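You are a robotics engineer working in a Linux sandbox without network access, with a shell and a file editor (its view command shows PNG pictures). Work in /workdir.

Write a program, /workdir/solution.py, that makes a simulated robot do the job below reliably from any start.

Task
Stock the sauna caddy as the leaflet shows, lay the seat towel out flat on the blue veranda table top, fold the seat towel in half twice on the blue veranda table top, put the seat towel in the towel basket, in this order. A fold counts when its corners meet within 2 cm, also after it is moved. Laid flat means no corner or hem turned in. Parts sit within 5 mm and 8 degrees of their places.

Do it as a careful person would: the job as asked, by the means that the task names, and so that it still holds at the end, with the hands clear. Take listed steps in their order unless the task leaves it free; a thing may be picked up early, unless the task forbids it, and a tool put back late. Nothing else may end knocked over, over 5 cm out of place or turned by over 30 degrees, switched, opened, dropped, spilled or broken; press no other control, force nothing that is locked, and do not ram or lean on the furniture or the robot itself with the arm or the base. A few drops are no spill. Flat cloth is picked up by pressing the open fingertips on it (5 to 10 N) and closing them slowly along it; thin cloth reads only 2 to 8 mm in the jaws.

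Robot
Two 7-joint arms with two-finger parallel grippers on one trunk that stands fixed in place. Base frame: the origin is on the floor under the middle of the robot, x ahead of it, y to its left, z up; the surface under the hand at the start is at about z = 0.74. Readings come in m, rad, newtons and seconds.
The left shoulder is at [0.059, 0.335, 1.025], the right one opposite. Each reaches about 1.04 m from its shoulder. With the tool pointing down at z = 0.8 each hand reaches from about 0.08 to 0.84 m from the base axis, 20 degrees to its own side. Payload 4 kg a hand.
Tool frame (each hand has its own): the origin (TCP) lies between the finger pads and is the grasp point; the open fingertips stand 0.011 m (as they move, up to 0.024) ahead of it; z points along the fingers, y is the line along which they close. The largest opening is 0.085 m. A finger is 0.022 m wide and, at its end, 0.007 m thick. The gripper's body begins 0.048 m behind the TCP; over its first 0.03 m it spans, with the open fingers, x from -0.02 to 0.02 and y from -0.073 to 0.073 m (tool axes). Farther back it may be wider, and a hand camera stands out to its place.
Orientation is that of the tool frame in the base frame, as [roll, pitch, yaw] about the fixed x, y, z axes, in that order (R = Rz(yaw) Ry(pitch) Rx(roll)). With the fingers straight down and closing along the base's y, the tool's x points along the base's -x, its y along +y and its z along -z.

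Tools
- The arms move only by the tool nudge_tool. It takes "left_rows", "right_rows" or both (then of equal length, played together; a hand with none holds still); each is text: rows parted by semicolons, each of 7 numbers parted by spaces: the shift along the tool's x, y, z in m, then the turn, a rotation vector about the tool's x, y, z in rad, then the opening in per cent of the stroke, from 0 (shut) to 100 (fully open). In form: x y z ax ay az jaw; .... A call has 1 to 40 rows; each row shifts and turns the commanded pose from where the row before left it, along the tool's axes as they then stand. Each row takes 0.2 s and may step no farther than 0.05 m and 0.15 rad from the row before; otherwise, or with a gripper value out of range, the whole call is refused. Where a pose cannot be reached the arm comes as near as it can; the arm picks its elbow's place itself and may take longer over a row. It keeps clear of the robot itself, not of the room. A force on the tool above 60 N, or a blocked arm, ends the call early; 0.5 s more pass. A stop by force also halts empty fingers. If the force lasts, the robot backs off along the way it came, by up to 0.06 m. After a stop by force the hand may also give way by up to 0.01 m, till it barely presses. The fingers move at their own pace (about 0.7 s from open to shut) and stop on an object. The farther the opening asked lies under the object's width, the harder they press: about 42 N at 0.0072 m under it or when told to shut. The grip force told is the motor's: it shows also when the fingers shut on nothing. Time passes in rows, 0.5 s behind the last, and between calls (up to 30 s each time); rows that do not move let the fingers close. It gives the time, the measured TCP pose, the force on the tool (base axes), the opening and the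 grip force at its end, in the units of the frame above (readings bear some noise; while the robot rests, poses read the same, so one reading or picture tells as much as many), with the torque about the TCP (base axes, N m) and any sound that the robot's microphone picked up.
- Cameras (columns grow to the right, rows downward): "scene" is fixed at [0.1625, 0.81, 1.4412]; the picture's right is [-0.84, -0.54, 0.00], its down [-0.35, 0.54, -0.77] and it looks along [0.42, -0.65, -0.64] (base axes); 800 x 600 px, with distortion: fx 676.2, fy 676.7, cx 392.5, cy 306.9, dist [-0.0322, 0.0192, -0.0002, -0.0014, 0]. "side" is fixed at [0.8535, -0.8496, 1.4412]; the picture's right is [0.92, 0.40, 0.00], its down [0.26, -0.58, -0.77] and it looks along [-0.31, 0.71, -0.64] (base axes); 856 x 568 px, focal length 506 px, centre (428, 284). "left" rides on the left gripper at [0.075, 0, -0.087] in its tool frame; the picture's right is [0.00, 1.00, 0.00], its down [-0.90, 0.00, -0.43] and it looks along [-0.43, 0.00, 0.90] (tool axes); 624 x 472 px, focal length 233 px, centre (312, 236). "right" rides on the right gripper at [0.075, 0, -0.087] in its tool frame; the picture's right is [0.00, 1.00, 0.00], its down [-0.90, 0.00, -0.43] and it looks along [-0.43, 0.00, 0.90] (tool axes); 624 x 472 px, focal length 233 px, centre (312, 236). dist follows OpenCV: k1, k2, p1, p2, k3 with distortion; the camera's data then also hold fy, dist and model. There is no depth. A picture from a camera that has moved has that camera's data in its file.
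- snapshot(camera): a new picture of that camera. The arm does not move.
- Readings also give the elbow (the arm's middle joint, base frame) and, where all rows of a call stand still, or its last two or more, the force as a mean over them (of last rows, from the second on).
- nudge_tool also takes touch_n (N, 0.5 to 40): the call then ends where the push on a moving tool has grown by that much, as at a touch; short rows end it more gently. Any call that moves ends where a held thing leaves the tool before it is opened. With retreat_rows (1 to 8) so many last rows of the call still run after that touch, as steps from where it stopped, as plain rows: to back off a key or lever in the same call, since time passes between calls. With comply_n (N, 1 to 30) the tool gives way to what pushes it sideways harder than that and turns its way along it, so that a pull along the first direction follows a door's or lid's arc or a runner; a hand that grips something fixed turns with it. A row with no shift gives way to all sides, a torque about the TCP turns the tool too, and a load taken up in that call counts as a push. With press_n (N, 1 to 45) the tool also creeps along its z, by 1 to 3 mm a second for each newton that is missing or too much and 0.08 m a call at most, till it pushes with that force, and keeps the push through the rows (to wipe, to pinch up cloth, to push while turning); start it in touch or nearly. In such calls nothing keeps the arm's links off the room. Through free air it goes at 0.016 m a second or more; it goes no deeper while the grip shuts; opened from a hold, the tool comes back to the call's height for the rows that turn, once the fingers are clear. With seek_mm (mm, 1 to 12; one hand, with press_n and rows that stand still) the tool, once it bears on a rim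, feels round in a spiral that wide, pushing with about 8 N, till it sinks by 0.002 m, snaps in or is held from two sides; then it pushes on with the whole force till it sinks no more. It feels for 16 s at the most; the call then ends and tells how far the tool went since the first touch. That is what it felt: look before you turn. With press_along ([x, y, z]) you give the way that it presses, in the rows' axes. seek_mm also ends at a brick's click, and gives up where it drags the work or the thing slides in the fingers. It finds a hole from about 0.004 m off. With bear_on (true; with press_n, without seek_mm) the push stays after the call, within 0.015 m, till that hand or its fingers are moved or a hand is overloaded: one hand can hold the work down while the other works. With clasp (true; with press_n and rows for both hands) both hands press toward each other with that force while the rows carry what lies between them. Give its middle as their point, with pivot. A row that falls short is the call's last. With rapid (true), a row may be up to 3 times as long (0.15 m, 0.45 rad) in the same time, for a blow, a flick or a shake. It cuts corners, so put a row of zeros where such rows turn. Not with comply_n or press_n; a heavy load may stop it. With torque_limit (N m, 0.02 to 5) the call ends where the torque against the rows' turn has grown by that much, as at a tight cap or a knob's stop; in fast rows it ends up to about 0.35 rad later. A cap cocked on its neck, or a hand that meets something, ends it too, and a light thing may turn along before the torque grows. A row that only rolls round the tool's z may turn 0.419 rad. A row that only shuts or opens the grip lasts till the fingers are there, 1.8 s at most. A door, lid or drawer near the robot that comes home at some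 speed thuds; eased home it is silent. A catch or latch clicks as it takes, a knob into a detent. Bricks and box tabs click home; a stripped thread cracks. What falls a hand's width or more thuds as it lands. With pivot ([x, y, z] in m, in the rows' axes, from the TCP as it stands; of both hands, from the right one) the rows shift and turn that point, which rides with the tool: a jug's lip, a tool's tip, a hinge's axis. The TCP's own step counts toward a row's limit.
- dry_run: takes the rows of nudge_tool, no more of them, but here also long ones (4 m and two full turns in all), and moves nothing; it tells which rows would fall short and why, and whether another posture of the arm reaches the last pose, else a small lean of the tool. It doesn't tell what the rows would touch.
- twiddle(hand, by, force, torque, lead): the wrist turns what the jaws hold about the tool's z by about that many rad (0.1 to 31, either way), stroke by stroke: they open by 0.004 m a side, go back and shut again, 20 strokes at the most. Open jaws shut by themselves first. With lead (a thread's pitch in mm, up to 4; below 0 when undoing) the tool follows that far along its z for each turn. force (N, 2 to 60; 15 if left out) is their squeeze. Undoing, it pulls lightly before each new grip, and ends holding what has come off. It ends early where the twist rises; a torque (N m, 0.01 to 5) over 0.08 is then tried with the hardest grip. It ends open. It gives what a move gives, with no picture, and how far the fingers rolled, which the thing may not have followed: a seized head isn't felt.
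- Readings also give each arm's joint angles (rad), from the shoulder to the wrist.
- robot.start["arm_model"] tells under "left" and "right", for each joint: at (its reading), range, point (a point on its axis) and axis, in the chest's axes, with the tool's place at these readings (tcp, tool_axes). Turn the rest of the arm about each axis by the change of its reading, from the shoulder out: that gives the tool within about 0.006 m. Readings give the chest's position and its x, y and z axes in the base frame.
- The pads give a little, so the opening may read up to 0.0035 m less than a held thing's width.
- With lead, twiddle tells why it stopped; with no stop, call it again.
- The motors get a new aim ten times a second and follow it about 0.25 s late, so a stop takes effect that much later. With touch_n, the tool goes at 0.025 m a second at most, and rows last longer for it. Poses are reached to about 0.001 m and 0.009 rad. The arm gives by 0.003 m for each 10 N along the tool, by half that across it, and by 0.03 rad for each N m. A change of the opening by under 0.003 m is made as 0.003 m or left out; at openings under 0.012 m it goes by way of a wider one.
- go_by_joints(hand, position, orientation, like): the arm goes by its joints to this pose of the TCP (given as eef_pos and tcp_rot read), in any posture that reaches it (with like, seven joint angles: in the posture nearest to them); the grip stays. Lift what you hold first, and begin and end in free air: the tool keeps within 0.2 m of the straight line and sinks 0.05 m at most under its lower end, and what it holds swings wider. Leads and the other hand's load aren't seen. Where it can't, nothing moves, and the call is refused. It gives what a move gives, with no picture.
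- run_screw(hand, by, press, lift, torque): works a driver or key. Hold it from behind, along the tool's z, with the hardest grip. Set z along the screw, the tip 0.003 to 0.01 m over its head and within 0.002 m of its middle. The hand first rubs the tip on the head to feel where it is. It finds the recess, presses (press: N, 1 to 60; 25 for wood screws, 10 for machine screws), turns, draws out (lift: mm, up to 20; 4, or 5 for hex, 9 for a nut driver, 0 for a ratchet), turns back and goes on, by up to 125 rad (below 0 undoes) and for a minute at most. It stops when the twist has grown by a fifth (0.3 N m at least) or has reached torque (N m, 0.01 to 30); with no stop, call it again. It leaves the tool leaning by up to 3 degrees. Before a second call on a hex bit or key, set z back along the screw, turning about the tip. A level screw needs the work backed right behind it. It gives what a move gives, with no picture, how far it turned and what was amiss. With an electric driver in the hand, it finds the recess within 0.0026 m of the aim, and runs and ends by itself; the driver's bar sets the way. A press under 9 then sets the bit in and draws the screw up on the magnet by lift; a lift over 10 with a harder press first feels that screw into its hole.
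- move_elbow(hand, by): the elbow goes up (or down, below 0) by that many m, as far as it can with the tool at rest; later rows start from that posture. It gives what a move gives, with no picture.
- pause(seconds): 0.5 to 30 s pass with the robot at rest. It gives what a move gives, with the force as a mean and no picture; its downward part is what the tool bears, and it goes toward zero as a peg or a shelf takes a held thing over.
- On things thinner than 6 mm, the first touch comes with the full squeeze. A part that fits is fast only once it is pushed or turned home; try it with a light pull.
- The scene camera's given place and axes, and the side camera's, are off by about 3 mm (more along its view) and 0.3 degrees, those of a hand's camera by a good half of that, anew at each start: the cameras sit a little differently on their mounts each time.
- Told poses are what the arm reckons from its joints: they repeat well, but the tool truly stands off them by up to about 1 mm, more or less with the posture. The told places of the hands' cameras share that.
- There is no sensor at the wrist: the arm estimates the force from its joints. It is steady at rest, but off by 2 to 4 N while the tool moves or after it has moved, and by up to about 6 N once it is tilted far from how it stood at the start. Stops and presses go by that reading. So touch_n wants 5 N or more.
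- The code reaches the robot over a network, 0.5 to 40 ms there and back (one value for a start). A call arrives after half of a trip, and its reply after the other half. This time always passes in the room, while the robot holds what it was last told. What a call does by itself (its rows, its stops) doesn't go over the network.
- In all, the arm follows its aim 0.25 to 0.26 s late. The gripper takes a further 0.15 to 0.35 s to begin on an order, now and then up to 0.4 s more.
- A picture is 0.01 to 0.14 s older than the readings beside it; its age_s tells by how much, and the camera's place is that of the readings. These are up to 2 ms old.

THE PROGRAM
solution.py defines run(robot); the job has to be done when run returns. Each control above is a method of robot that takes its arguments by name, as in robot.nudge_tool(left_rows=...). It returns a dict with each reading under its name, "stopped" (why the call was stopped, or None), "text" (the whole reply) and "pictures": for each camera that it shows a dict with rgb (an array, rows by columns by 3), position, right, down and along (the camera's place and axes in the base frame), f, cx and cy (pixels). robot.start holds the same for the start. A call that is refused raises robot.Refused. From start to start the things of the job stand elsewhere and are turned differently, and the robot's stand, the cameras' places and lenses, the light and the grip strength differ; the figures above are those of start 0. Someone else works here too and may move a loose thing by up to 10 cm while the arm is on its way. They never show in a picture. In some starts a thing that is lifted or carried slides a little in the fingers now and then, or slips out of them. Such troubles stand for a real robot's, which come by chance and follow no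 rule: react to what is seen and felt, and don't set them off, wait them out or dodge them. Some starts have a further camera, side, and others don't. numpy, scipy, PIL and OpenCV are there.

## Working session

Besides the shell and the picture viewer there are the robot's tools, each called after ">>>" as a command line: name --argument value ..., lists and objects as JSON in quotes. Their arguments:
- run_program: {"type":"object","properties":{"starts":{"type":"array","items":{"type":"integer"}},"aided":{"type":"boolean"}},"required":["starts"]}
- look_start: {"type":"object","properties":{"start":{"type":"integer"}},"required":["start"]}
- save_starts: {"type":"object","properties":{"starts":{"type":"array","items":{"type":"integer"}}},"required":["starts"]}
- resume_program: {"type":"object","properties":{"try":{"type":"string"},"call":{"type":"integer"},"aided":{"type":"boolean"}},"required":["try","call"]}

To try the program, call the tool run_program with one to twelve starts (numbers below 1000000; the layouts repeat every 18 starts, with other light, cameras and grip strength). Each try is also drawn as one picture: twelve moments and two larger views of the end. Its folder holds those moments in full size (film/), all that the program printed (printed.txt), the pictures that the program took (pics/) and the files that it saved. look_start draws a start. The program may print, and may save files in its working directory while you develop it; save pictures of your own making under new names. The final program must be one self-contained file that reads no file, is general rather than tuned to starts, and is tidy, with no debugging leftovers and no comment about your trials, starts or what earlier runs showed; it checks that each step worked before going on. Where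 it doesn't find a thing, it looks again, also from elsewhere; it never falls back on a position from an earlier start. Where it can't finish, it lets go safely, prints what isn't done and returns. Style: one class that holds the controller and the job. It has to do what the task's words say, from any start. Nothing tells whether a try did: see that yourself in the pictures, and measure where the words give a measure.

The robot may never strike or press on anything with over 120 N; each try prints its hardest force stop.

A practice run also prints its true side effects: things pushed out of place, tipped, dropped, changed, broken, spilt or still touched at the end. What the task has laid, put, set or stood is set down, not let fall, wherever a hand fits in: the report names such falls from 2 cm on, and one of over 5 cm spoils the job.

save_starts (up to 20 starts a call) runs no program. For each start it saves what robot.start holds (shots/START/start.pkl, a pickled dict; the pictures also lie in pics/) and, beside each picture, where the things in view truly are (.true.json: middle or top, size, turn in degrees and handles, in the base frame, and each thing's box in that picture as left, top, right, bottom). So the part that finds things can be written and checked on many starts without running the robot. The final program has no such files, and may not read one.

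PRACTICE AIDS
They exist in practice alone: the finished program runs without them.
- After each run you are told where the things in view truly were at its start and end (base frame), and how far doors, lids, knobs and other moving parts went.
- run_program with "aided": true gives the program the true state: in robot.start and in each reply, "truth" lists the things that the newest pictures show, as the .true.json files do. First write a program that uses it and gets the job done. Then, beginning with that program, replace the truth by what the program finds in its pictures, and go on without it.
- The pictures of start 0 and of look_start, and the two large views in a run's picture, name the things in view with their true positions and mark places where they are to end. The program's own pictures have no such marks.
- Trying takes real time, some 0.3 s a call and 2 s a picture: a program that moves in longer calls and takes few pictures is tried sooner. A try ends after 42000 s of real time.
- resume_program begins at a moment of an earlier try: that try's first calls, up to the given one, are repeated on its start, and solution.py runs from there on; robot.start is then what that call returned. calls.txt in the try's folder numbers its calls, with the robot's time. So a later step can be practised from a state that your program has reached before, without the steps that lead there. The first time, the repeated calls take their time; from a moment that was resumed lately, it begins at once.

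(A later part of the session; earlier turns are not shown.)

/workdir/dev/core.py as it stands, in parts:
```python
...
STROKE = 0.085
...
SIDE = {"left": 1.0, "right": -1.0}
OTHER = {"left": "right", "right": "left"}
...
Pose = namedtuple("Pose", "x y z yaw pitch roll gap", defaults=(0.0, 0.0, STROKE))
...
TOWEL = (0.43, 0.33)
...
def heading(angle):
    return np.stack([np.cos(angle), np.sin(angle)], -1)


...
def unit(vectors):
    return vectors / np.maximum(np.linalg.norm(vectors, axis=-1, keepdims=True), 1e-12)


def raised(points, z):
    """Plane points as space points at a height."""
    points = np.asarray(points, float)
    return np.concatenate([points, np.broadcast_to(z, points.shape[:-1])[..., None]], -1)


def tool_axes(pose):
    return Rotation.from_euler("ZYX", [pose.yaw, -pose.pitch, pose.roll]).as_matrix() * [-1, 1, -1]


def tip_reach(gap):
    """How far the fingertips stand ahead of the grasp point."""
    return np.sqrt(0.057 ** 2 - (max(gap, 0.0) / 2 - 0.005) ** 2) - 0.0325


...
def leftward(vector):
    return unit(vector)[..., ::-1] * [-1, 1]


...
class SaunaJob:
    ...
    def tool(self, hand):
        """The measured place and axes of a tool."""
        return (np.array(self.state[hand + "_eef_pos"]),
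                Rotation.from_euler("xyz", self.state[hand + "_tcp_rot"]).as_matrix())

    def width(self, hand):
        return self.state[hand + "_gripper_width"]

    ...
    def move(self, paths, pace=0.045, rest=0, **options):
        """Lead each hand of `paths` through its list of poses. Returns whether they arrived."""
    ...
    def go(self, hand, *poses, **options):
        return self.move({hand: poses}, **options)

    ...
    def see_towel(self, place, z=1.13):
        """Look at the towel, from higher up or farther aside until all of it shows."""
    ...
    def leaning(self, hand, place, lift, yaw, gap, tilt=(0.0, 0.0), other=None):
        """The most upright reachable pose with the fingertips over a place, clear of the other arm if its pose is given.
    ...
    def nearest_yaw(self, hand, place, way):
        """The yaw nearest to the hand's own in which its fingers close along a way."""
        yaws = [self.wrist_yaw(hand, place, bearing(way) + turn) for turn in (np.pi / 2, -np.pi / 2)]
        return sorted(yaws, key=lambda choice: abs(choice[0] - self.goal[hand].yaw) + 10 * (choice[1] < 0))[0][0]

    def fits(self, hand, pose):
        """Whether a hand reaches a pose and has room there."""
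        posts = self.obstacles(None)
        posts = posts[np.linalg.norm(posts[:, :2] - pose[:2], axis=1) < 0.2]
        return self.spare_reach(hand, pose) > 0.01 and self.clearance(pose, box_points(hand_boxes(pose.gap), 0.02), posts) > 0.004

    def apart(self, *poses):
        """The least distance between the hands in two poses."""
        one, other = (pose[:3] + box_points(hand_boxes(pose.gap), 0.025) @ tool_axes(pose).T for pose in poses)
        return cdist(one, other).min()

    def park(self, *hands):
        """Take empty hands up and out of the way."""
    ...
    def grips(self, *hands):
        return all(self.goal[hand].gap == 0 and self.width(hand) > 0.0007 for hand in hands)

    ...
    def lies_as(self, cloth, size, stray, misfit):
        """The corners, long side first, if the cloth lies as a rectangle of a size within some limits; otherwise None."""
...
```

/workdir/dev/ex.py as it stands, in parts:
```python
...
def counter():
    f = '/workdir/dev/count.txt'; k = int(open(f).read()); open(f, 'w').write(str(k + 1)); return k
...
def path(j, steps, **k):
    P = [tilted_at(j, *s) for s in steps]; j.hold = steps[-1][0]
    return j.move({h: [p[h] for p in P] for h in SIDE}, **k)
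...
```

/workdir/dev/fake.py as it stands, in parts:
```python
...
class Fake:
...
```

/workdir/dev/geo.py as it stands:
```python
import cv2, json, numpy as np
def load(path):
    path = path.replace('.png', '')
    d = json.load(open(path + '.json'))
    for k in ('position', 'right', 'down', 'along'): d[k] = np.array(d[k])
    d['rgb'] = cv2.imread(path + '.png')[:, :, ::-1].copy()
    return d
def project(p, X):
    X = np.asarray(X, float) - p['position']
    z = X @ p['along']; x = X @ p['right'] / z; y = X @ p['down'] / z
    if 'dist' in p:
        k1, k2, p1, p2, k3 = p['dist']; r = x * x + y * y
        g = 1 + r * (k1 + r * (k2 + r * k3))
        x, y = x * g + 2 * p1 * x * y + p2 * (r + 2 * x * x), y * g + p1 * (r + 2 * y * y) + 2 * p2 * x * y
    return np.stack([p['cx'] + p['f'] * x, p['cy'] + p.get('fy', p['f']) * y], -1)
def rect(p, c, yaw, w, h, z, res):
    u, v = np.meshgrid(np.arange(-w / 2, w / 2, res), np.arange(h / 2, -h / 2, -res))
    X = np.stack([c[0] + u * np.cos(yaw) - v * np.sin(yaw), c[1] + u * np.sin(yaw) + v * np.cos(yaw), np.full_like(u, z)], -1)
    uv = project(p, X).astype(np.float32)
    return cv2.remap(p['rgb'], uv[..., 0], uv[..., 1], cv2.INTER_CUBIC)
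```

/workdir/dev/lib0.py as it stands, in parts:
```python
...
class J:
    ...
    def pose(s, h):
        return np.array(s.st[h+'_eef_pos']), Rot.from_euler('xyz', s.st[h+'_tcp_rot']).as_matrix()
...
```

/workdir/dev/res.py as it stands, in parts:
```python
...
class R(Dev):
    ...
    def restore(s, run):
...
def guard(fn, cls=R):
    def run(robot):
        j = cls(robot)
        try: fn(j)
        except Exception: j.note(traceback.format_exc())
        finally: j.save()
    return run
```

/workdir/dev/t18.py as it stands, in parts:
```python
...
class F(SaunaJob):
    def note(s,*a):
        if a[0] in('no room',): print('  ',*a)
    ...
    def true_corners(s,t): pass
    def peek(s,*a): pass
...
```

```bash
cd /workdir && cat dev/devjob.py dev/res.py dev/ir18.py dev/whole.py dev/wv.py dev/sidev.py dev/mont.py dev/zoom.py dev/av.py; cat solution.py; which gcc g++ cc clang; nproc; python -c "import mujoco" ; python -c "import numba"
```

```text
import sys, pickle, time, json, traceback
sys.path.insert(0, '/workdir/dev')
from core import *
import core
np.set_printoptions(suppress=True, linewidth=200, precision=4)
NAMES = {'first can': 'berry cordial can', 'second can': 'berry cordial can', 'green bottle': 'green scent bottle', 'brown bottle': 'brown scent bottle',
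         'grey bottle': 'grey scent bottle', 'balm pot': 'foot balm pot', 'soap': 'round yellow soap', 'brush': 'round bath brush'}

def watchdog(limit):
    """Ends a practice try that takes too long."""
    import threading, os, signal, faulthandler
    def late(*a): raise TimeoutError('watchdog')
    try:
        signal.signal(signal.SIGALRM, late); signal.alarm(int(limit))
    except ValueError:
        pass
    t = threading.Timer(limit + 120, lambda: os._exit(3)); t.daemon = True; t.start()

class Spy:
    """Logs every call of the robot."""
    def __init__(s, robot):
        s._r = robot; s.start = robot.start; s.Refused = robot.Refused; s.n = 0; s.truth = robot.start.get('truth'); s.t = robot.start.get('t', 0)
        s.f = open('log.txt', 'w', buffering=1); s.t0 = time.time()
    def __getattr__(s, name):
        fn = getattr(s._r, name)
        def call(**kw):
            r = fn(**kw); s.n += 1
            if r.get('truth') and (name == 'snapshot' or not s.truth): s.truth = r['truth']
            s.t = r.get('t', s.t)
            if r.get('stopped') and 'as much as was asked' not in r['stopped']: print(f'  [{s.n}] STOP', r['stopped'][:200], file=s.f)
            for l in r['text'].split('\n'):
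                if name != 'dry_run' and any(k in l for k in ('out of reach', 'sound', 'heard', 'thud', 'click')): print(f'  [{s.n}] !!', l[:200], file=s.f)
            return r
        return call

class Dev(SaunaJob):
    LIMIT = 3300
    def __init__(s, robot):
        s.views = []; watchdog(s.LIMIT)
        super().__init__(Spy(robot))
    def note(s, *a):
        print(f'[{s.robot.n} v{len(s.views) - 1} t{s.robot.t:.0f} r{time.time() - s.robot.t0:.0f}]', *a, file=s.robot.f)
    def look(s, hand):
        v = super().look(hand)
        s.views.append(dict(hand=hand, tool=v['tool'], gap=s.width(hand), truth=s.robot.truth, mount=s.mount[hand].copy(), n=s.robot.n, goal=dict(s.goal),
                            tools={h: s.tool(h) for h in SIDE}, by=sys._getframe(1).f_code.co_name))
        v['index'] = len(s.views) - 1; s.save()
        return v
    def save(s):
        pickle.dump(s.views, open('views.pkl', 'wb'))
    def things(s, name):
        return [t for t in s.robot.truth if t['name'] == name] if s.robot.truth else []
"""set a job up for a resumed try"""
from devjob import *
import re
class R(Dev):
    DEPTH=0.002; INSET=0.012; GAP=0.04; ROUNDS=6; FOLD_GAP=0.04
    def restore(s, run):
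        log = open(f'/workdir/runs/{run}/log.txt').read(); f = lambda t: np.array(t.split(), float)
        m = re.findall(r'calibrated \[(.*?)\] \S+ \[(.*?)\]', log)[-1]
        s.caddy = f(m[0]); s.mount['left'] = f(m[1]) / 1000
        s.leaflet = f(re.findall(r'leaflet \[(.*?)\]', log)[-1]); s.basket = f(re.findall(r'basket \[(.*?)\]', log)[-1])
        s.front = float(re.findall(r'front ([\d.]+)', log)[-1]); s.site = f(re.findall(r'site \[(.*?)\]', log)[-1])
        s.stocked = list(PARTS)
        s.note('calibrated', s.caddy, 1, s.mount['left'] * 1000); s.note('leaflet', s.leaflet); s.note('front', s.front, 'basket', s.basket); s.note('site', s.site); s.note('STOCKED')
        for h in SIDE:
            s.goal[h] = s.goal[h]._replace(yaw=s.wrist_yaw(h, s.goal[h], s.goal[h].yaw)[0])
    def truth(s):
        return (s.things('seat towel') or [None])[0]
    def tell(s, tag):
        t = s.truth()
        if t: s.note('T', tag, 'open', t['lies_open'], 'top', t['top_z'], t['own_corners'])
    def true_corners(s, tag=None):
        s.robot.snapshot(camera='scene')
        c = np.array(s.truth()['own_corners'])
        if tag: s.note('C', tag, np.round((c - (0, 0, 0.741)) * 1000).astype(int).tolist(), s.truth()['top_z'])
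        return c
    def peek(s, *hands):
        for h in hands: s.look(h)
    def side(s, place, way=(0.0, 1.0), hand='right', lean=0.55, lift=0.05):
        way = np.array(way); old = s.goal[hand]
        yaw = s.wrist_yaw(hand, place, bearing(way))[0]
        s.go(hand, s.leaning(hand, place, 0.13, yaw, STROKE), s.leaning(hand, place, lift, yaw, STROKE, lean * way), rest=2); s.look(hand)
        s.go(hand, s.leaning(hand, place, 0.13, yaw, STROKE))
    def scene(s):
        s.robot.snapshot(camera='scene')
def guard(fn, cls=R):
    def run(robot):
        j = cls(robot)
        try: fn(j)
        except Exception: j.note(traceback.format_exc())
        finally: j.save()
    return run
from ex import *
HALF = (TOWEL[1], TOWEL[0] / 2)
def main(j):
    j.restore('012_start11'); k = counter(); v = VARIANTS[k % len(VARIANTS)]
    j.__dict__.update(BASE); j.__dict__.update(v); j.note('VAR', v)
    if j.FIRST:
        corners = j.lies_as(j.see_towel(j.site), TOWEL, 0.03, 0.04); j.true_corners('flat')
        if j.FIRST == 'lift': j.fold_first(corners)
        else: j.fold(corners, np.pi, TOWEL[0], (TOWEL[1] - j.INSET1, j.INSET1), j.DEPTH1, 0.0007, j.OVER1, j.SKEW, j.SKEW / 0.215)
        j.side(j.site + (-0.08, -0.26), way=(1.0, 0.0)); j.park('right')
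    corners = j.lies_as(j.see_towel(j.site + (0.0, -0.08), 1.08), HALF, 0.03, 0.04); j.true_corners('half')
    if not j.SECOND: return
    j.fold(corners, np.pi / 2, TOWEL[1], (TOWEL[0] / 2 - 0.018, j.INSET2), j.DEPTH2, 0.0027, j.OVER, -j.ASIDE)
    c = corners[np.argsort(corners[:, 0])[:2]]; c = c[np.argmin(c[:, 1])]
    j.side(c + (0.06, -0.045)); j.park('right')
    corners = quarter(j, 'fold')
    if not j.STOW: return
    way = heading(j.basket[2] - np.pi / 2); place = j.basket[:2] - 0.255 * way
    j.turn_stack(corners, place, way)
    corners = j.lies_as(j.see_towel(place, 1.0), np.array(TOWEL) / 2, 0.06, 0.07); j.true_corners('turned')
    j.stow(corners)
    j.look_down('right', j.basket[:2], 0.95); j.note('== stowed', spread(j.true_corners('stowed')))
BASE = dict(LANDING=0.04, DEPTH1=0.045, INSET1=0.06, OVER1=0.0, SKEW=0.007, DEPTH2=0.048, INSET2=0.065, OVER=0.002, ASIDE=0.004, LEAN2=0.5, SKIM=0.02, DEPTH3=0.05, LIFT3=0.062, STOW=False, FIRST='flip', SECOND=True)
VARIANTS = [dict(), dict(DEPTH1=0.03, SECOND=False)]
run = guard(main)
"""whole job with logs"""
from ex import *
import os
class W(R):
    LIMIT = 4200
    ROUNDS = 16; LANDING = 0.04; DEPTH2 = 0.048; INSET2 = 0.065; OVER = 0.001; ASIDE = 0.004; LEAN2 = 0.5; SKIM = 0.02; DEPTH3 = 0.05; LIFT3 = 0.062
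    def inspect(s, corners):
        c = s.true_corners('quarter'); s.note('== spread', spread(c))
        s.look_down('left', c.mean(0)[:2], 0.86)
    def pinch(s, *a, **k):
        ok = super().pinch(*a, **k); s.save(); return ok
def number():
    m = re.search(r'start(\d+)', os.getcwd()); return int(m.group(1)) if m else 0
def main(j):
    j.home('right')
    ok = j.stock_caddy(); j.note('STOCKED', ok)
    j.park('left')
    if ok and j.find_site():
        done = j.tend_towel()
        if done:
            j.look_down('right', j.basket[:2], 0.95); j.park('right'); c = j.true_corners('stowed'); j.look_down('left', c.mean(0)[:2], 0.9)
            j.note('== stowed', spread(c))
        print('done', done)
run = guard(main, W)
"""wv.py cols width run [x0 y0 x1 y1] : the watching camera's views, upright"""
from rd import *
r=Run(sys.argv[3]); x0,y0,x1,y1=[int(a) for a in sys.argv[4:8]] or (200,170,420,330); ims=[]
for i,m in enumerate(r.meta):
    if m['by']=='watch':
        im=cv2.imread(r.files[i])[y0:y1,x0:x1][::-1,::-1]; im=cv2.resize(im,None,fx=3,fy=3,interpolation=cv2.INTER_CUBIC)
        cv2.putText(im,'v%d'%i,(2,24),0,0.9,(0,255,255),2); ims.append(im)
w=int(sys.argv[2]); mont(ims,'/workdir/v/a.png',int(sys.argv[1]),w,int(w*(y1-y0)/(x1-x0)))
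"""sidev.py cols width run ... : the side views"""
from rd import *
ims=[]
for a in sys.argv[3:]:
    r=Run(a)
    for i,m in enumerate(r.meta):
        if m['by']=='side':
            im=cv2.imread(r.files[i])[40:260,62:562]; im=cv2.resize(im,None,fx=2,fy=2,interpolation=cv2.INTER_CUBIC)
            cv2.putText(im,'%s v%d'%(os.path.basename(r.d),i),(2,24),0,0.9,(0,255,255),2); ims.append(im)
w=int(sys.argv[2]); mont(ims,'/workdir/v/a.png',int(sys.argv[1]),w,int(w*220/500))
import sys,cv2,numpy as np,os
def mont(files,out,cols=3,w=624,h=472):
    ims=[]
    for f in files:
        im=cv2.imread(f) if isinstance(f,str) else f
        s=min(w/im.shape[1],h/im.shape[0])
        im=cv2.resize(im,None,fx=s,fy=s,interpolation=cv2.INTER_AREA if s<1 else cv2.INTER_CUBIC)
        c=np.zeros((h,w,3),np.uint8); c[:min(h,im.shape[0]),:min(w,im.shape[1])]=im[:h,:w]
        if isinstance(f,str):
            cv2.putText(c,os.path.basename(f)[:-4],(4,14),0,0.5,(0,0,0),3);cv2.putText(c,os.path.basename(f)[:-4],(4,14),0,0.5,(0,255,255),1)
        ims.append(c)
    while len(ims)%cols: ims.append(np.zeros((h,w,3),np.uint8))
    cv2.imwrite(out,np.vstack([np.hstack(ims[i:i+cols]) for i in range(0,len(ims),cols)]))
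if __name__=='__main__':
    out,cols,w=sys.argv[1],int(sys.argv[2]),int(sys.argv[3])
    mont(sys.argv[4:],out,cols,w,int(w*472/624))
"""zoom.py cols width run[:i,j] ... : close-ups between the fingertips (all peeks by default)"""
from rd import *
ims=[]
for a in sys.argv[3:]:
    d,_,idx=a.partition(':'); r=Run(d)
    for i in [int(i) for i in idx.split(',')] if idx else [i for i,m in enumerate(r.meta) if m['by']=='peek']:
        im=cv2.imread(r.files[i])[195:365,202:422]; im=cv2.resize(im,None,fx=2,fy=2,interpolation=cv2.INTER_CUBIC); im=np.clip(255*(im/255)**0.7,0,255).astype(np.uint8)
        cv2.putText(im,'%s v%d %s %.1f'%(os.path.basename(r.d).replace('start','s'),i,r.meta[i]['hand'][0],1000*r.meta[i]['gap']),(2,18),0,0.65,(0,255,255),2); ims.append(im)
w=int(sys.argv[2]); mont(ims,'/workdir/v/a.png',int(sys.argv[1]),w,int(w*170/220))
"""av.py cols width run ... : all views of some runs (side views upright)"""
from rd import *
ims=[]
for a in sys.argv[3:]:
    d,_,idx=a.partition(':'); r=Run(d)
    for i in [int(i) for i in idx.split(',')] if idx else range(len(r.meta)):
        m=r.meta[i]; im=cv2.imread(r.files[i])
        if m['by']=='side': im=im[40:290,130:500][::-1,::-1]
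        elif m['by']=='look_down': im=im[60:330,110:510]
        im=cv2.resize(im,(624,440),interpolation=cv2.INTER_CUBIC)
        cv2.putText(im,'%s v%d'%(os.path.basename(r.d)[:3],i),(2,24),0,0.9,(0,255,255),2); ims.append(im)
w=int(sys.argv[2]); mont(ims,'/workdir/v/a.png',int(sys.argv[1]),w,int(w*440/624))
import sys; sys.path.insert(0, '/workdir/dev')
from whole import run
2which: no gcc in (/usr/local/sbin:/usr/local/bin:/usr/sbin:/usr/bin:/sbin:/bin)
which: no g++ in (/usr/local/sbin:/usr/local/bin:/usr/sbin:/usr/bin:/sbin:/bin)
which: no cc in (/usr/local/sbin:/usr/local/bin:/usr/sbin:/usr/bin:/sbin:/bin)
which: no clang in (/usr/local/sbin:/usr/local/bin:/usr/sbin:/usr/bin:/sbin:/bin)
Traceback (most recent call last):
  File "<string>", line 1, in <module>
    import numba
ModuleNotFoundError: No module named 'numba'
```

```bash
cd /workdir && sed -n 753,772p dev/core.py; cat dev/ir16.py dev/fake.py; python - <<'E'
import pickle,numpy as np
L=pickle.load(open('dev/layouts.pkl','rb'))
print(type(L))
for k,v in (L.items() if isinstance(L,dict) else enumerate(L)):
    print(k, {a:np.round(b,2).tolist() for a,b in v.items()} if isinstance(v,dict) else [np.round(b,2).tolist() for b in v])
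E
```

```text
    def obstacles(self, spared):
        """All but one part, as upright posts: rows of x, y, radius, top."""
        posts = [(*place, radius(part), TABLE + height(part)) for part, place in self.loose.items() if part != spared]
        posts += [(*placed(self.caddy, part.hole), radius(part), CADDY_FLOOR + height(part))
                  for part in self.stocked if part != spared]
        if self.leaflet is not None:
            face = plane_grid((0.0, -0.21), (0.181, 0.211), 0.015).reshape(-1, 2)
            posts += list(np.c_[placed(self.leaflet, face), np.full(len(face), 0.01), TABLE + 0.015 + 1.45 * face[:, 0]])
        if self.basket is not None:
            posts += [(*place, 0.005, TABLE + BASKET[2]) for place in spaced(placed(self.basket, SQUARE * BASKET[:2]), 0.01)]
            posts += [(*place, 0.003, CADDY_TOP) for place in spaced(placed(self.caddy, SQUARE * CADDY_SIZE), 0.01)]
        return np.array(posts).reshape(-1, 4)

    def clearance(self, pose, cloud, posts):
        """The least distance between a hand's points at a pose and the posts."""
        points = pose[:3] + cloud @ tool_axes(pose).T
        beside = np.linalg.norm(points[:, None, :2] - posts[:, :2], axis=-1) - posts[:, 2]
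        return np.maximum(beside, points[:, None, 2] - posts[:, 3]).min(initial=1.0)

    def plan_grip(self, part, foot, pitches, play):
from ex import *
def watch(j, tag):
    j.watch(); c = j.true_corners(); j.note('C', tag, np.round((c[:2] - (0, 0, 0.741)) * 1000).astype(int).tolist())
class W(R):
    def watch(s): s.look('right')
def main(j):
    j.restore('012_start11'); k = counter()
    c = j.true_corners('half')[0][:2]; inward = np.array([1.0, 0])
    j.park(*SIDE); way = np.array([0, 1.0]); place = c + (0.02, -0.115)
    yaw = j.wrist_yaw('right', place, bearing(way))[0]
    eye = j.leaning('right', place, 0.015, yaw, STROKE, 0.55 * way)
    j.go('right', j.leaning('right', place, 0.13, yaw, STROKE), eye, rest=1)
    gap = 0.08
    for n, v in enumerate(VARIANTS[k]):
        edge = j.true_corners()[0][:2] + (0, 0.014)
        at = lambda along, lift, g=gap, tilt=0.13: j.leaning('left', edge + (along + g / 2) * inward, lift, np.pi / 2, g, tilt * inward)
        j.go('left', at(-0.012, 0.05 if n else 0.13), at(-0.012, 0.015), rest=1)
        j.go('left', at(-0.012, -0.006), touch_n=6); dz = j.tool('left')[0][2] - at(-0.012, 0).z
        for leg in v:
            j.go('left', *(at(a / 1000, dz + h / 1000) for a, h in leg), pace=0.005, rest=1); watch(j, str(leg[-1]))
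        a, h = v[-1][-1]
        j.go('left', at(-0.015, h / 1000 + 0.002), at(-0.015, 0.03), pace=0.02, rest=1)
VARIANTS = [[[[(3, 0.3), (7, 6), (12, 11)], [(20, 11)], [(30, 11)], [(40, 11)]],
             [[(3, 0.3), (7, 6), (12, 11)], [(20, 7)], [(30, 4)], [(40, 3)]],
             [[(3, 0.3), (6, 3), (10, 6)], [(20, 6)], [(30, 6)], [(40, 6)]],
             [[(10, 0.3)], [(20, 0.3)], [(30, 0.3)], [(40, 0.3)]]]]
run = guard(main, W)
"""A stand-in robot that follows the rows exactly and shows a recorded picture: finds plain bugs before a real try."""
from rd import *
import types
class Fake:
    class Refused(Exception): pass
    def __init__(s):
        s.start = pickle.load(open('/workdir/shots/0/start.pkl', 'rb')); s.st = {k: v for k, v in s.start.items() if k not in ('pictures',)}
        s.st.update(stopped=None, text='')
    def nudge_tool(s, **kw):
        n = set()
        for h in SIDE:
            if h + '_rows' in kw:
                p = np.array(s.st[h + '_eef_pos'], float); R = Rotation.from_euler('xyz', s.st[h + '_tcp_rot'])
                rows = np.array([r.split() for r in kw[h + '_rows'].split(';')], float); n.add(len(rows)); assert len(rows) <= 40
                for r in rows:
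                    assert np.linalg.norm(r[:3]) <= 0.05 and np.linalg.norm(r[3:6]) <= 0.15, r
                    p = p + R.apply(r[:3]); R = R * Rotation.from_rotvec(r[3:6])
                s.st.update({h + '_eef_pos': list(p), h + '_tcp_rot': list(R.as_euler('xyz')), h + '_gripper_width': max(0.005, r[6] * 0.00085)})
        assert len(n) == 1
        return dict(s.st)
    def go_by_joints(s, hand, position, orientation, like):
        s.st.update({hand + '_eef_pos': position, hand + '_tcp_rot': orientation}); return dict(s.st)
    def pause(s, **kw): return dict(s.st)
    def snapshot(s, camera):
        return dict(s.st, pictures={camera: s.start['pictures'][camera]})
<class 'dict'>
0 {'caddy': [0.62, 0.4, 4.59], 'leaflet': [0.82, 0.32, -0.03], 'basket': [0.59, -0.42, -0.01], 'front': 0.37, 'site': [0.57, -0.0]}
1 {'caddy': [0.56, 0.39, 5.79], 'leaflet': [0.8, 0.17, 0.02], 'basket': [0.61, -0.44, 0.02], 'front': 0.32, 'site': [0.5, -0.06]}
10 {'caddy': [0.5, 0.56, 4.51], 'leaflet': [0.73, 0.39, -0.03], 'basket': [0.55, -0.29, -0.01], 'front': 0.27, 'site': [0.49, 0.11]}
2 {'caddy': [0.46, 0.45, 5.02], 'leaflet': [0.67, 0.29, 0.03], 'basket': [0.52, -0.41, -0.08], 'front': 0.24, 'site': [0.45, 0.02]}
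3 {'caddy': [0.47, 0.56, 2.0], 'leaflet': [0.73, 0.48, 0.16], 'basket': [0.46, -0.28, -0.0], 'front': 0.28, 'site': [0.54, 0.13]}
4 {'caddy': [0.49, 0.47, 1.12], 'leaflet': [0.75, 0.39, 0.02], 'basket': [0.49, -0.38, -0.29], 'front': 0.28, 'site': [0.48, 0.04]}
5 {'caddy': [0.57, 0.39, 4.75], 'leaflet': [0.79, 0.23, 0.03], 'basket': [0.48, -0.36, 0.06], 'front': 0.32, 'site': [0.48, 0.03]}
7 {'caddy': [0.44, 0.4, 4.7], 'leaflet': [0.69, 0.3, 0.09], 'basket': [0.5, -0.38, 0.05], 'front': 0.22, 'site': [0.46, 0.02]}
8 {'caddy': [0.51, 0.43, 4.73], 'leaflet': [0.72, 0.29, -0.13], 'basket': [0.47, -0.42, -0.29], 'front': 0.28, 'site': [0.48, 0.0]}
11 {'caddy': [0.52, 0.43, 4.73], 'leaflet': [0.73, 0.23, -0.09], 'basket': [0.54, -0.42, -0.41], 'front': 0.27, 'site': [0.49, 0.02]}
12 {'caddy': [0.47, 0.41, 4.44], 'leaflet': [0.68, 0.36, 0.04], 'basket': [0.5, -0.39, 0.23], 'front': 0.22, 'site': [0.48, 0.02]}
13 {'caddy': [0.47, 0.4, 3.96], 'leaflet': [0.73, 0.26, 0.07], 'basket': [0.44, -0.39, -0.01], 'front': 0.27, 'site': [0.48, -0.02]}
14 {'caddy': [0.52, 0.5, 4.89], 'leaflet': [0.74, 0.45, 0.06], 'basket': [0.58, -0.29, -0.03], 'front': 0.27, 'site': [0.48, 0.11]}
15 {'caddy': [0.57, 0.43, 2.28], 'leaflet': [0.79, 0.23, -0.05], 'basket': [0.59, -0.4, -0.11], 'front': 0.37, 'site': [0.56, -0.01]}
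16 {'caddy': [0.45, 0.46, 1.58], 'leaflet': [0.67, 0.27, -0.03], 'basket': [0.46, -0.41, 0.11], 'front': 0.23, 'site': [0.44, 0.02]}
17 {'caddy': [0.52, 0.59, 5.55], 'leaflet': [0.74, 0.47, 0.05], 'basket': [0.48, -0.28, 0.27], 'front': 0.27, 'site': [0.48, 0.14]}
6 {'caddy': [0.45, 0.45, 4.69], 'leaflet': [0.68, 0.41, 0.01], 'basket': [0.55, -0.38, 0.16], 'front': 0.23, 'site': [0.44, 0.04]}
9 {'caddy': [0.53, 0.37, 4.69], 'leaflet': [0.8, 0.33, 0.03], 'basket': [0.51, -0.35, -0.07], 'front': 0.33, 'site': [0.5, 0.03]}
```

```bash
cd /workdir && cat dev/ex.py | head -30 && cat dev/rd.py && cat > dev/sc.py <<'E'
"""scoop experiments"""
from ex import *
HALF = (TOWEL[1], TOWEL[0] / 2)
class S(R):
    def nose(s, hand, place, lift, yaw, gap, tilt):
        """The leaning pose whose lower fingertip is over a place."""
        return s.leaning(hand, place + gap / 2 * np.sqrt(1 - tilt @ tilt) * unit(tilt), lift, yaw, gap, tilt)

    def gather(s, hand, pose, gaps, level):
        """Move the fingers through some gaps while their tips stay on the cloth."""
        late = np.r_[gaps[0], gaps[:-1]]
        back = np.array([tip_reach(gap) for gap in late]) - tip_reach(pose.gap)
        places = np.r_[pose[:2], level] - np.outer(back, tool_axes(pose)[:, 2] * (1, 1, 0.8)) + np.outer(np.arange(len(gaps)) % 2, raised(0.001 * heading(pose.yaw), 0))
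        s.go(hand, *(Pose(*place, *pose[3:6], gap) for place, gap in zip(places, gaps)), rest=3)

    def scoop(s, hand, edge, inward, reach=0.12, squeeze=0.03, tau=0.6, gap=0.05, bite=0.014, helper_lean=0.5):
        helper = OTHER[hand]; tilt = np.sin(tau) * inward
        place = edge + reach * inward
        press = s.leaning(helper, place, 0.0, s.nearest_yaw(helper, place, leftward(inward)), STROKE, -np.sin(helper_lean) * inward)
        yaw = s.nearest_yaw(hand, edge, inward)
        ready = s.nose(hand, edge - 0.015 * inward, 0.0015, yaw, gap, tilt)
        under = s.nose(hand, edge + bite * inward, 0.0015, yaw, gap, tilt)
        s.note('scoop', np.round(press, 3), np.round(under, 3), 'apart', round(s.apart(press, under), 3), s.fits(helper, press), s.fits(hand, ready))
        s.move({helper: [press._replace(z=press.z + lift) for lift in (0.12, 0.025)], hand: [ready._replace(z=ready.z + lift) for lift in (0.12, 0.025)]}, rest=1)
        s.go(helper, press._replace(z=press.z - 0.006), touch_n=6)
        level = s.tool(helper)[0][2] - 0.002
        s.note('touch', round(level + 0.002 - press.z, 4))
        gaps = np.linspace(STROKE, STROKE - squeeze, 1 + round(squeeze / 0.005))
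        s.gather(helper, press, gaps, level)
        s.go(hand, ready, rest=1)
        s.note('arched', s.state[helper + '_ft_force'], s.state[hand + '_ft_force']); s.peek(helper, hand); s.true_corners('arched')
        s.go(hand, under, under._replace(z=under.z + 0.004), pace=0.008, rest=1)
        s.peek(helper, hand)
        s.gather(helper, press, gaps[::-1], level)
        s.peek(helper, hand); s.true_corners('unarched')
        s.go(helper, press._replace(z=press.z + 0.04))
        gaps = np.linspace(gap, 0, 1 + round(gap / 0.0056)); late = np.r_[gaps[0], gaps[:-1]]
        s.go(hand, *(s.nose(hand, edge + bite * inward, 0.0055, yaw, l, tilt)._replace(gap=g) for g, l in zip(gaps, late)), s.nose(hand, edge + bite * inward, 0.0055, yaw, 0.0, tilt), rest=3)
        s.note('shut', s.width(hand)); s.peek(helper, hand); s.true_corners('shut')
        s.park(helper)
        return s.grips(hand)

def main(j):
    j.restore('012_start11'); k = counter()
    corners = j.lies_as(j.see_towel(j.site + (0.0, -0.08), 1.08), HALF, 0.03, 0.04); j.true_corners('half')
    near, far = sorted(corners[np.argsort(corners[:, 1])[:2]], key=lambda c: c[0])
    inward = leftward(far - near)
    j.park(*SIDE)
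    j.scoop('right', near + 0.16 * unit(far - near), inward)
    j.go('right', j.goal['right']._replace(z=j.goal['right'].z + 0.04), rest=1); j.note('lifted', j.width('right')); j.peek('right'); j.true_corners('lifted')
run = guard(main, S)
E
cat > solution.py <<'E'
import sys; sys.path.insert(0, '/workdir/dev')
from sc import run
E
cat > /tmp/f2.py <<'E'
import sys,os; sys.path.insert(0,'/workdir/dev'); os.chdir('/tmp')
from fake import *
import sc
j=sc.S(Fake()); j.restore('012_start11')
j.true_corners=lambda *a:None; j.peek=lambda *a:None
j.park(*SIDE)
j.scoop('right',np.array([0.49,-0.09]),np.array([0,1.0]))
print(open('log.txt').read())
E
python /tmp/f2.py; grep -n "C half\|T round" runs/033_start11/log.txt | tail -3;  grep -h "C half" runs/05[0-3]*/log.txt | head -3
```

```text
from res import *
def counter():
    f = '/workdir/dev/count.txt'; k = int(open(f).read()); open(f, 'w').write(str(k + 1)); return k
def squeeze(j, poses, final, depth=0.0035, drift=(0.0, 0.0), touch=True):
    """press and close to a final gap"""
    closing = {}
    for hand, pose in poses.items():
        if touch: j.go(hand, pose._replace(z=pose.z - 0.008), touch_n=6)
        level = j.tool(hand)[0][2] - depth if touch else pose.z
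        gaps = np.linspace(pose.gap, final, 2 + int((pose.gap - final) / 0.0055))
        sag = np.array([tip_reach(g) for g in gaps]); levels = level + 0.85 * np.r_[0, sag[:-1] - sag[0]]
        shut = np.r_[0, pose.gap - gaps[:-1]]
        closing[hand] = [pose._replace(x=pose.x + 0.001 * (k % 2) + drift[0] * d, y=pose.y + drift[1] * d, z=z, gap=gap) for k, (z, gap, d) in enumerate(zip(levels, gaps, shut))]
    j.move(closing, rest=3)
    j.note('squeeze', round(final, 3), [(j.width(h), j.state[h + '_ft_force'][2]) for h in poses])
    return {h: p[-1] for h, p in closing.items()}
def ease(j, last, top=0.02):
    j.move({h: [p._replace(z=p.z + rise) for rise in np.geomspace(0.0015, top, 9)] for h, p in last.items()}, rest=1)
    j.note('eased', [j.width(h) for h in last])
def pressed(j, poses, final, force=7, drift=0.0):
    """touch, then close under a steady push"""
    for hand, pose in poses.items(): j.go(hand, pose._replace(z=pose.z - 0.008), touch_n=6)
    gap = next(iter(poses.values())).gap
    gaps = np.r_[np.linspace(gap, final, 2 + int((gap - final) / 0.007)), final, final]
    j.state = j.robot.nudge_tool(**{h + '_rows': '; '.join(f'{0.001 * (-1) ** k} 0 0 0 0 0 {100 * g / STROKE:.1f}' for k, g in enumerate(gaps)) for h in poses}, press_n=force)
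    j.note('pressed', final, [(j.width(h), j.state[h + '_ft_force'][2]) for h in poses])
    for h in poses: j.resync(h); j.goal[h] = j.goal[h]._replace(gap=final)
    return {h: j.goal[h] for h in poses}
def leaned(j, hold, gap, lean):
    """hands at a hold, leaning toward -y about the fingertips"""
"""reading runs"""
import sys, glob, pickle, os
sys.path.insert(0, '/workdir/dev')
from core import *
import geo
from mont import mont
np.set_printoptions(suppress=True, linewidth=200, precision=4)
class _R: pass
def job(cls=SaunaJob):
    r = _R(); r.start = pickle.load(open('/workdir/shots/0/start.pkl', 'rb')); return cls(r)
class Run:
    def __init__(s, d, cls=SaunaJob):
        s.d = d if os.path.isdir(d) else glob.glob('/workdir/runs/' + d)[0]
        s.meta = pickle.load(open(s.d + '/views.pkl', 'rb'))
        s.files = [f for f in sorted(glob.glob(s.d + '/pics/*.png'), key=lambda f: int(os.path.basename(f).split('_')[0])) if not os.path.basename(f).startswith('000') and ('left' in f[-10:] or 'right' in f[-10:])]
        s.files = s.files[len(s.files) - len(s.meta):]
        s.j = job(cls)
    def view(s, i):
        m = s.meta[i]; s.j.mount[m['hand']] = m['mount']
        v = s.j.make_view(m['hand'], geo.load(s.files[i]), m['tool'], m['gap']); v['meta'] = m
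        return v
    def bgr(s, i):
        im = cv2.imread(s.files[i]); cv2.putText(im, f'v{i}', (4, 460), 0, 0.8, (0, 255, 255), 2); return im
if __name__ == '__main__':
    r = Run(sys.argv[1]); cols = int(sys.argv[2]); w = int(sys.argv[3]); idx = []
    for a in sys.argv[4:]:
        idx += list(range(int(a.split(':')[0]), min(len(r.meta), int(a.split(':')[1])))) if ':' in a else [int(a)]
    mont([r.bgr(i) for i in idx], '/workdir/v/a.png', cols, w, int(w * 472 / 624))
[0 v-1 t0 r0] calibrated [0.5185 0.432  4.7348] 1 [0.7416 0.1548 0.2183 0.5557 1.5992 0.9539]
[0 v-1 t0 r0] leaflet [ 0.7348  0.2318 -0.0935]
[0 v-1 t0 r0] front 0.27400000000000013 basket [ 0.5363 -0.4247 -0.4135]
[0 v-1 t0 r0] site [0.49  0.025]
[0 v-1 t0 r0] STOCKED
[1 v-1 t0 r0] scoop [ 0.49   0.035  0.754  1.571 -0.5   -0.     0.085] [ 0.49  -0.067  0.776  0.     0.     0.6    0.05 ] apart 0.03 True True
[3 v-1 t0 r0] touch -0.006
[5 v-1 t0 r0] arched [0.0, 0.0, 0.0] [0.0, 0.0, 0.0]
[9 v-1 t0 r0] shut 0.005

16:[24 v5 t429 r83] C half [[324, -54, 1], [326, -56, 16], [653, -54, 19], [660, -50, 7]] 0.76
[1 v-1 t429 r1] C half [[324, -54, 1], [326, -56, 16], [653, -54, 19], [660, -50, 7]] 0.76
[1 v-1 t429 r1] C half [[324, -54, 1], [326, -56, 16], [653, -54, 19], [660, -50, 7]] 0.76
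[5 v1 t433 r4] C half [[324, -54, 1], [326, -56, 16], [653, -54, 19], [660, -50, 7]] 0.76
```

>>> resume_program --try "033_start11" --call 248 --aided true

```text
start 11: the program ran to its end; ended at 458 s after 27 calls; force stops 0; side effects: seat towel is still touched; picture: runs/057_start11/film.png
truly, at the start (base frame, m): sauna caddy middle [0.518, 0.431, 0.751], turned -89.0 degrees; brown scent bottle middle [0.473, 0.252, 0.785], turned -10.0 degrees; green scent bottle middle [0.456, 0.054, 0.785], turned 76.0 degrees; grey scent bottle middle [0.583, 0.138, 0.785], turned 20.0 degrees; foot balm pot middle [0.299, 0.191, 0.766], turned 135.0 degrees; round yellow soap middle [0.364, 0.019, 0.758], turned -65.0 degrees; round bath brush middle [0.482, 0.181, 0.773], turned -59.0 degrees; berry cordial can middle [0.591, 0.212, 0.786], turned 46.0 degrees; berry cordial can middle [0.641, -0.006, 0.786], turned 26.0 degrees; seat towel middle [0.446, -0.115, 0.759], its own corners [[0.456, -0.01, 0.741], [0.511, -0.158, 0.741], [0.392, -0.23, 0.742], [0.347, -0.063, 0.756]], 27% lying open; blue veranda table top top [0.62, -0.05, 0.74], turned -90.0 degrees; towel basket top [0.538, -0.43, 0.745], turned -114.0 degrees; towel basket middle [0.538, -0.43, 0.76], turned -114.0 degrees; sauna caddy leaflet middle [0.83, 0.223, 0.873], turned -95.0 degrees
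truly, at the end (base frame, m): sauna caddy middle [0.518, 0.431, 0.751], turned -89.0 degrees; brown scent bottle middle [0.561, 0.468, 0.793], turned -92.0 degrees; green scent bottle middle [0.563, 0.397, 0.793], turned 136.0 degrees; grey scent bottle middle [0.483, 0.466, 0.793], turned 19.0 degrees; foot balm pot middle [0.484, 0.395, 0.774], turned 135.0 degrees; round yellow soap middle [0.405, 0.463, 0.766], turned -65.0 degrees; round bath brush middle [0.407, 0.393, 0.781], turned -59.0 degrees; berry cordial can middle [0.639, 0.399, 0.794], turned 39.0 degrees; berry cordial can middle [0.637, 0.47, 0.794], turned 25.0 degrees; seat towel middle [0.489, 0.041, 0.747], its own corners [[0.328, -0.056, 0.741], [0.345, -0.068, 0.758], [0.641, -0.07, 0.757], [0.656, -0.046, 0.75]], 48% lying open; blue veranda table top top [0.62, -0.05, 0.74], turned -90.0 degrees; towel basket top [0.538, -0.43, 0.745], turned -114.0 degrees; towel basket middle [0.538, -0.43, 0.76], turned -114.0 degrees; sauna caddy leaflet middle [0.83, 0.223, 0.873], turned -95.0 degrees
```

```bash
cd /workdir && tail -n +6 runs/057_start11/log.txt; python dev/av.py 3 520 057_start11
```

```text
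[2 v0 t431 r2] sheet [ 9.  7. -2.  5.] stray 6.5 area 1.051
[3 v0 t431 r2] C half [[324, -54, 1], [326, -56, 16], [653, -54, 19], [660, -50, 7]] 0.76
[4 v0 t434 r5] scoop [ 0.485  0.065  0.754  1.571 -0.5    0.     0.085] [ 0.485 -0.037  0.776 -0.     0.     0.6    0.05 ] apart 0.03 True True
[6 v0 t440 r12] touch 0.0024
[8 v0 t444 r26] arched [1.6, 0.4, 8.8] [0.7, 0.3, 3.2]
[11 v2 t444 r29] C arched [[330, -45, 0], [332, -46, 16], [646, -44, 20], [653, -39, 7]] 0.781
[18 v6 t448 r49] C unarched [[329, -53, 0], [332, -55, 15], [647, -49, 20], [655, -45, 7]] 0.765
[20 v6 t453 r65] shut 0.0112
[23 v8 t453 r67] C shut [[328, -56, 0], [332, -59, 16], [650, -53, 19], [657, -47, 6]] 0.768
[25 v8 t458 r87] lifted 0.0112
[27 v9 t458 r89] C lifted [[328, -56, 0], [345, -68, 17], [641, -70, 16], [656, -46, 9]] 0.8
```

View /workdir/v/a.png

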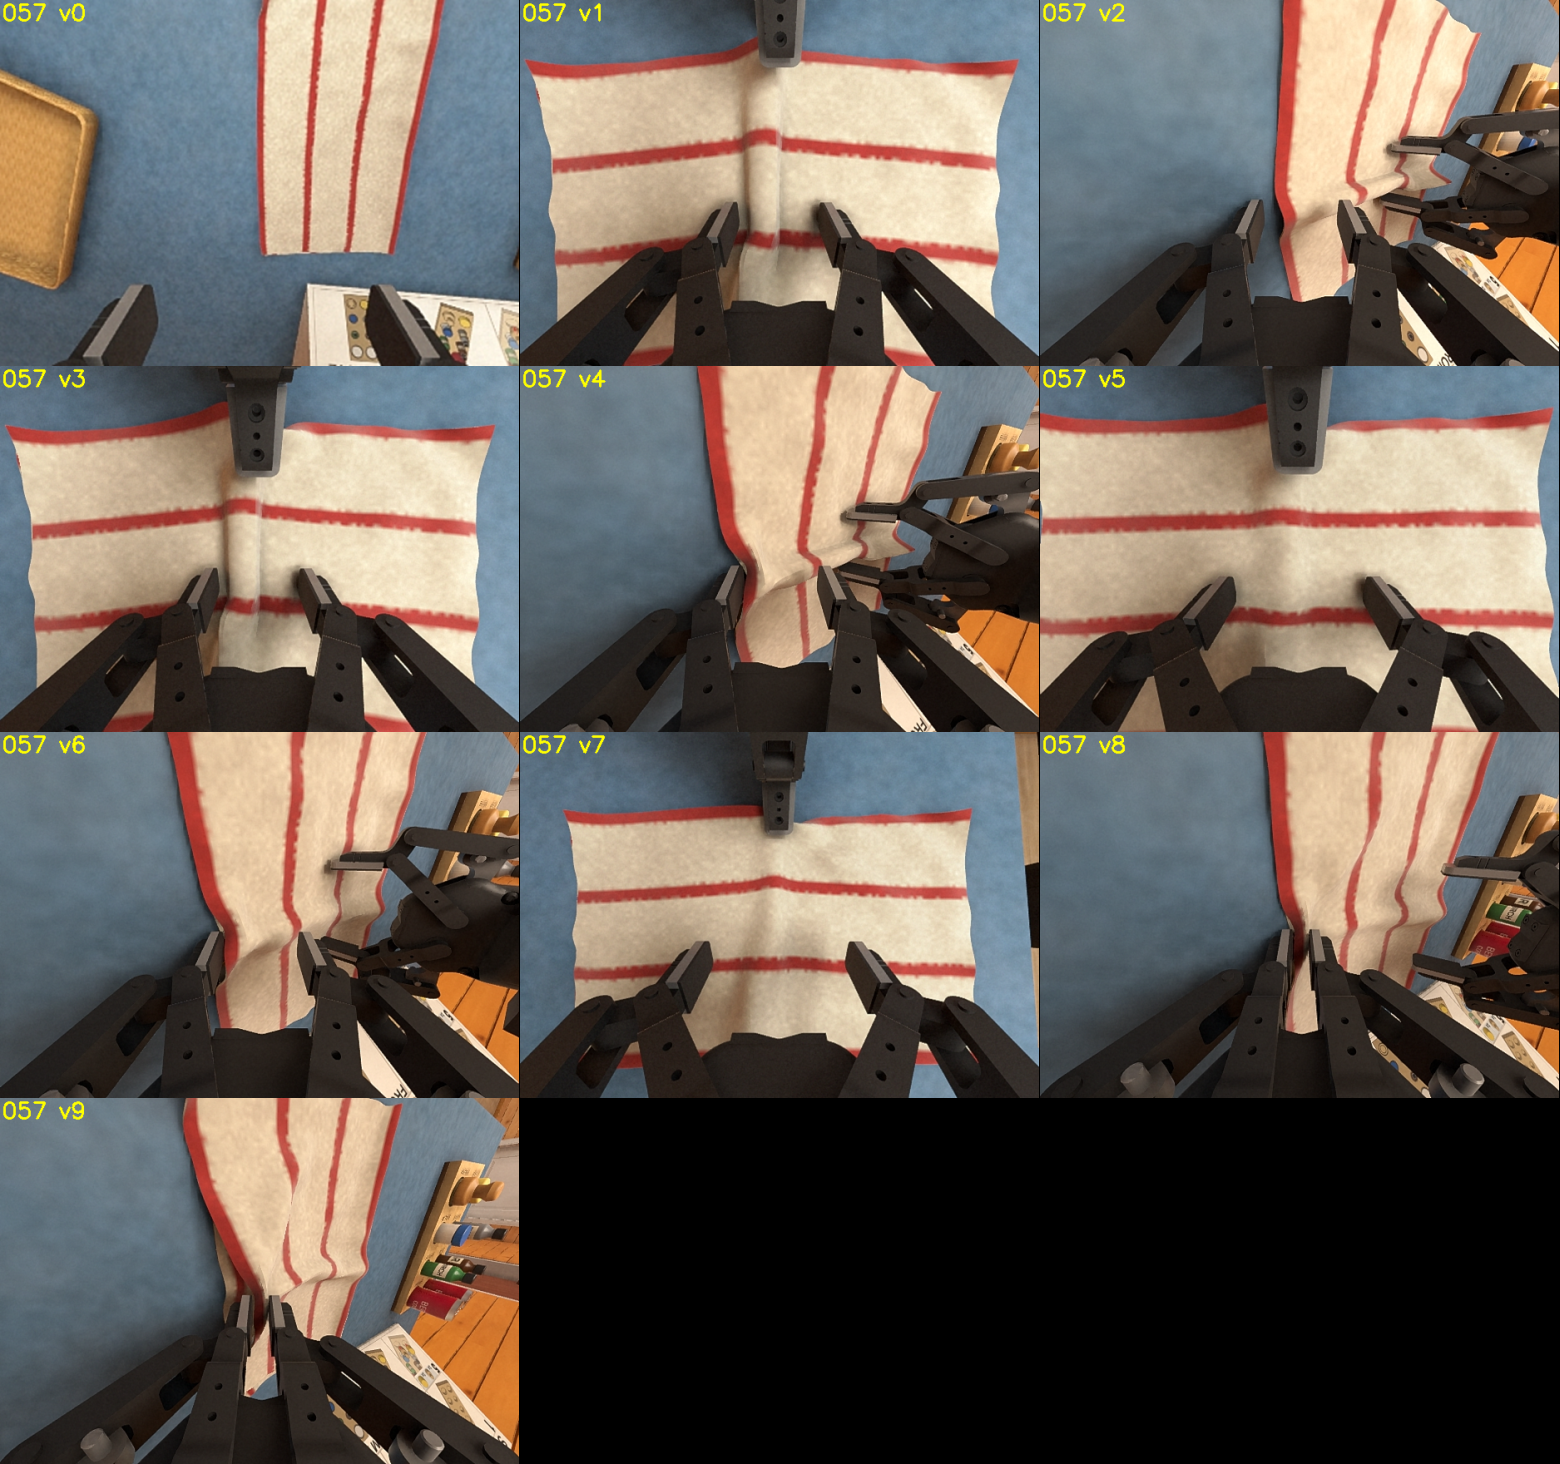

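```bash
cd /workdir && python dev/zoom.py 3 500 057_start11:2,4,6,8,9; ls runs/057_start11/pics | head -30
```

```text
293_scene.json
293_scene.png
295_left.json
295_left.png
296_scene.json
296_scene.png
302_left.json
302_left.png
303_right.json
303_right.png
304_scene.json
304_scene.png
306_left.json
306_left.png
307_right.json
307_right.png
309_left.json
309_left.png
310_right.json
310_right.png
311_scene.json
311_scene.png
314_left.json
314_left.png
315_right.json
315_right.png
316_scene.json
316_scene.png
319_right.json
319_right.png
```

View /workdir/v/a.png

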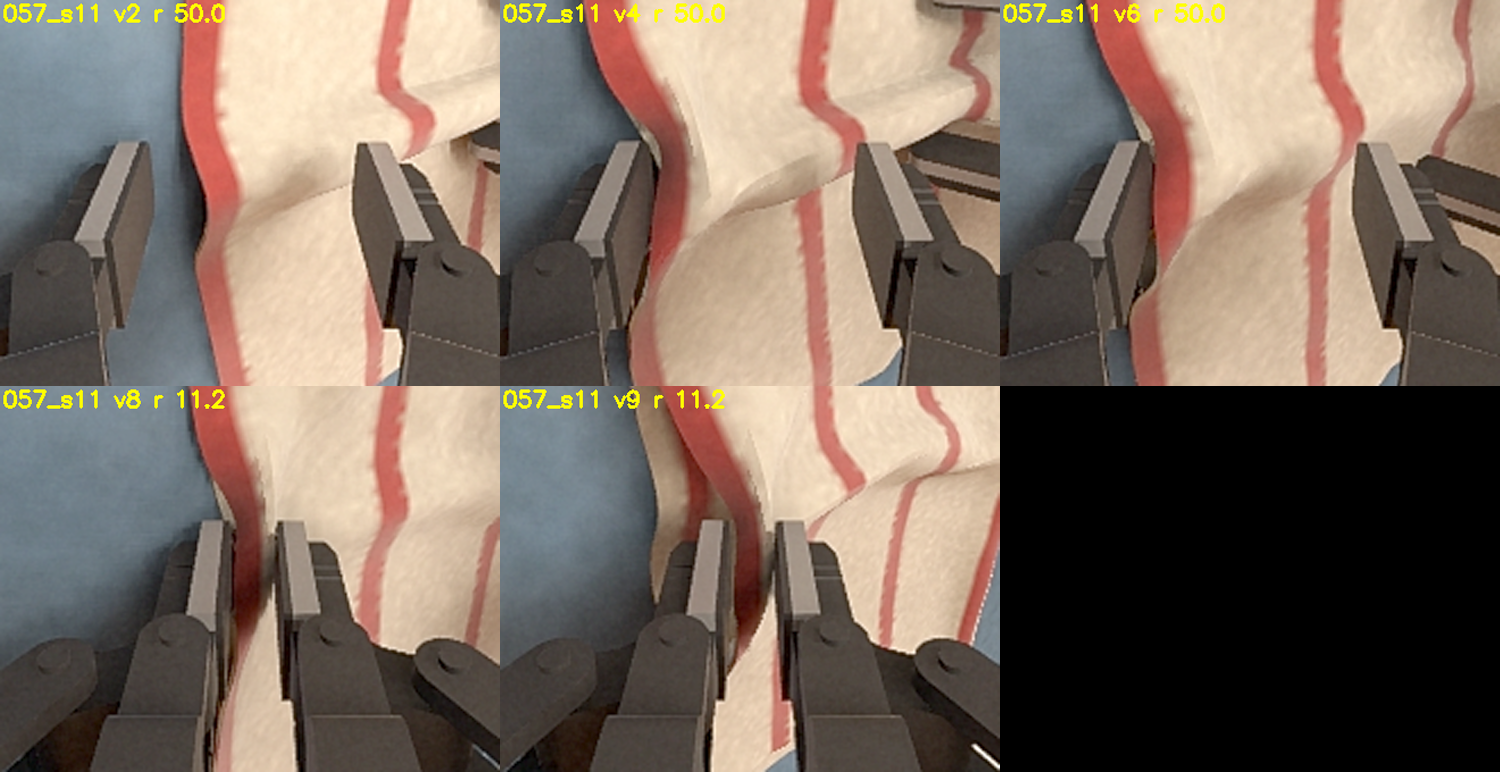

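```bash
cd /workdir; grep -H "C hung" runs/01[4-9]*/log.txt runs/02[0-5]*/log.txt | cut -c6-170 | head -50
```

```text
016_start11/log.txt:[22 v5 t468 r139] C hung [[594, 128, 52], [578, 116, 36], [586, 124, 49], [591, 111, 53]] 0.957
017_start11/log.txt:[15 v3 t460 r90] C hung [[597, 130, 59], [432, 159, 0], [401, 21, 0], [586, 126, 40]] 0.952
018_start11/log.txt:[16 v2 t461 r108] C hung [[597, 175, 51], [589, 163, 33], [585, 164, 50], [591, 153, 51]] 0.956
018_start11/log.txt:[44 v9 t508 r268] C hung [[576, 79, 53], [570, 71, 34], [575, 70, 53], [574, 64, 52]] 0.959
019_start11/log.txt:[22 v2 t468 r138] C hung [[598, 163, 55], [585, 158, 37], [583, 157, 36], [592, 150, 53]] 0.958
019_start11/log.txt:[50 v9 t516 r309] C hung [[594, 63, 83], [579, 56, 66], [579, 55, 64], [590, 31, 99]] 0.962
022_start11/log.txt:[14 v1 t459 r67] C hung [[609, 158, 43], [576, 137, 11], [587, 158, 39], [591, 148, 41]] 0.945
023_start11/log.txt:[21 v3 t463 r88] C hung [[595, 158, 34], [478, 227, 2], [506, 96, 0], [590, 157, 31]] 0.939
024_start11/log.txt:[21 v3 t464 r95] C hung [[608, 162, 48], [594, 145, 33], [604, 160, 49], [603, 149, 50]] 0.951
025_start11/log.txt:[16 v0 t462 r117] C hung [[599, 162, 34], [591, 154, 28], [589, 153, 25], [594, 146, 31]] 0.939
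025_start11/log.txt:[41 v5 t511 r284] C hung [[620, 87, 89], [615, 88, 88], [615, 87, 86], [612, 63, 72]] 1.04
```

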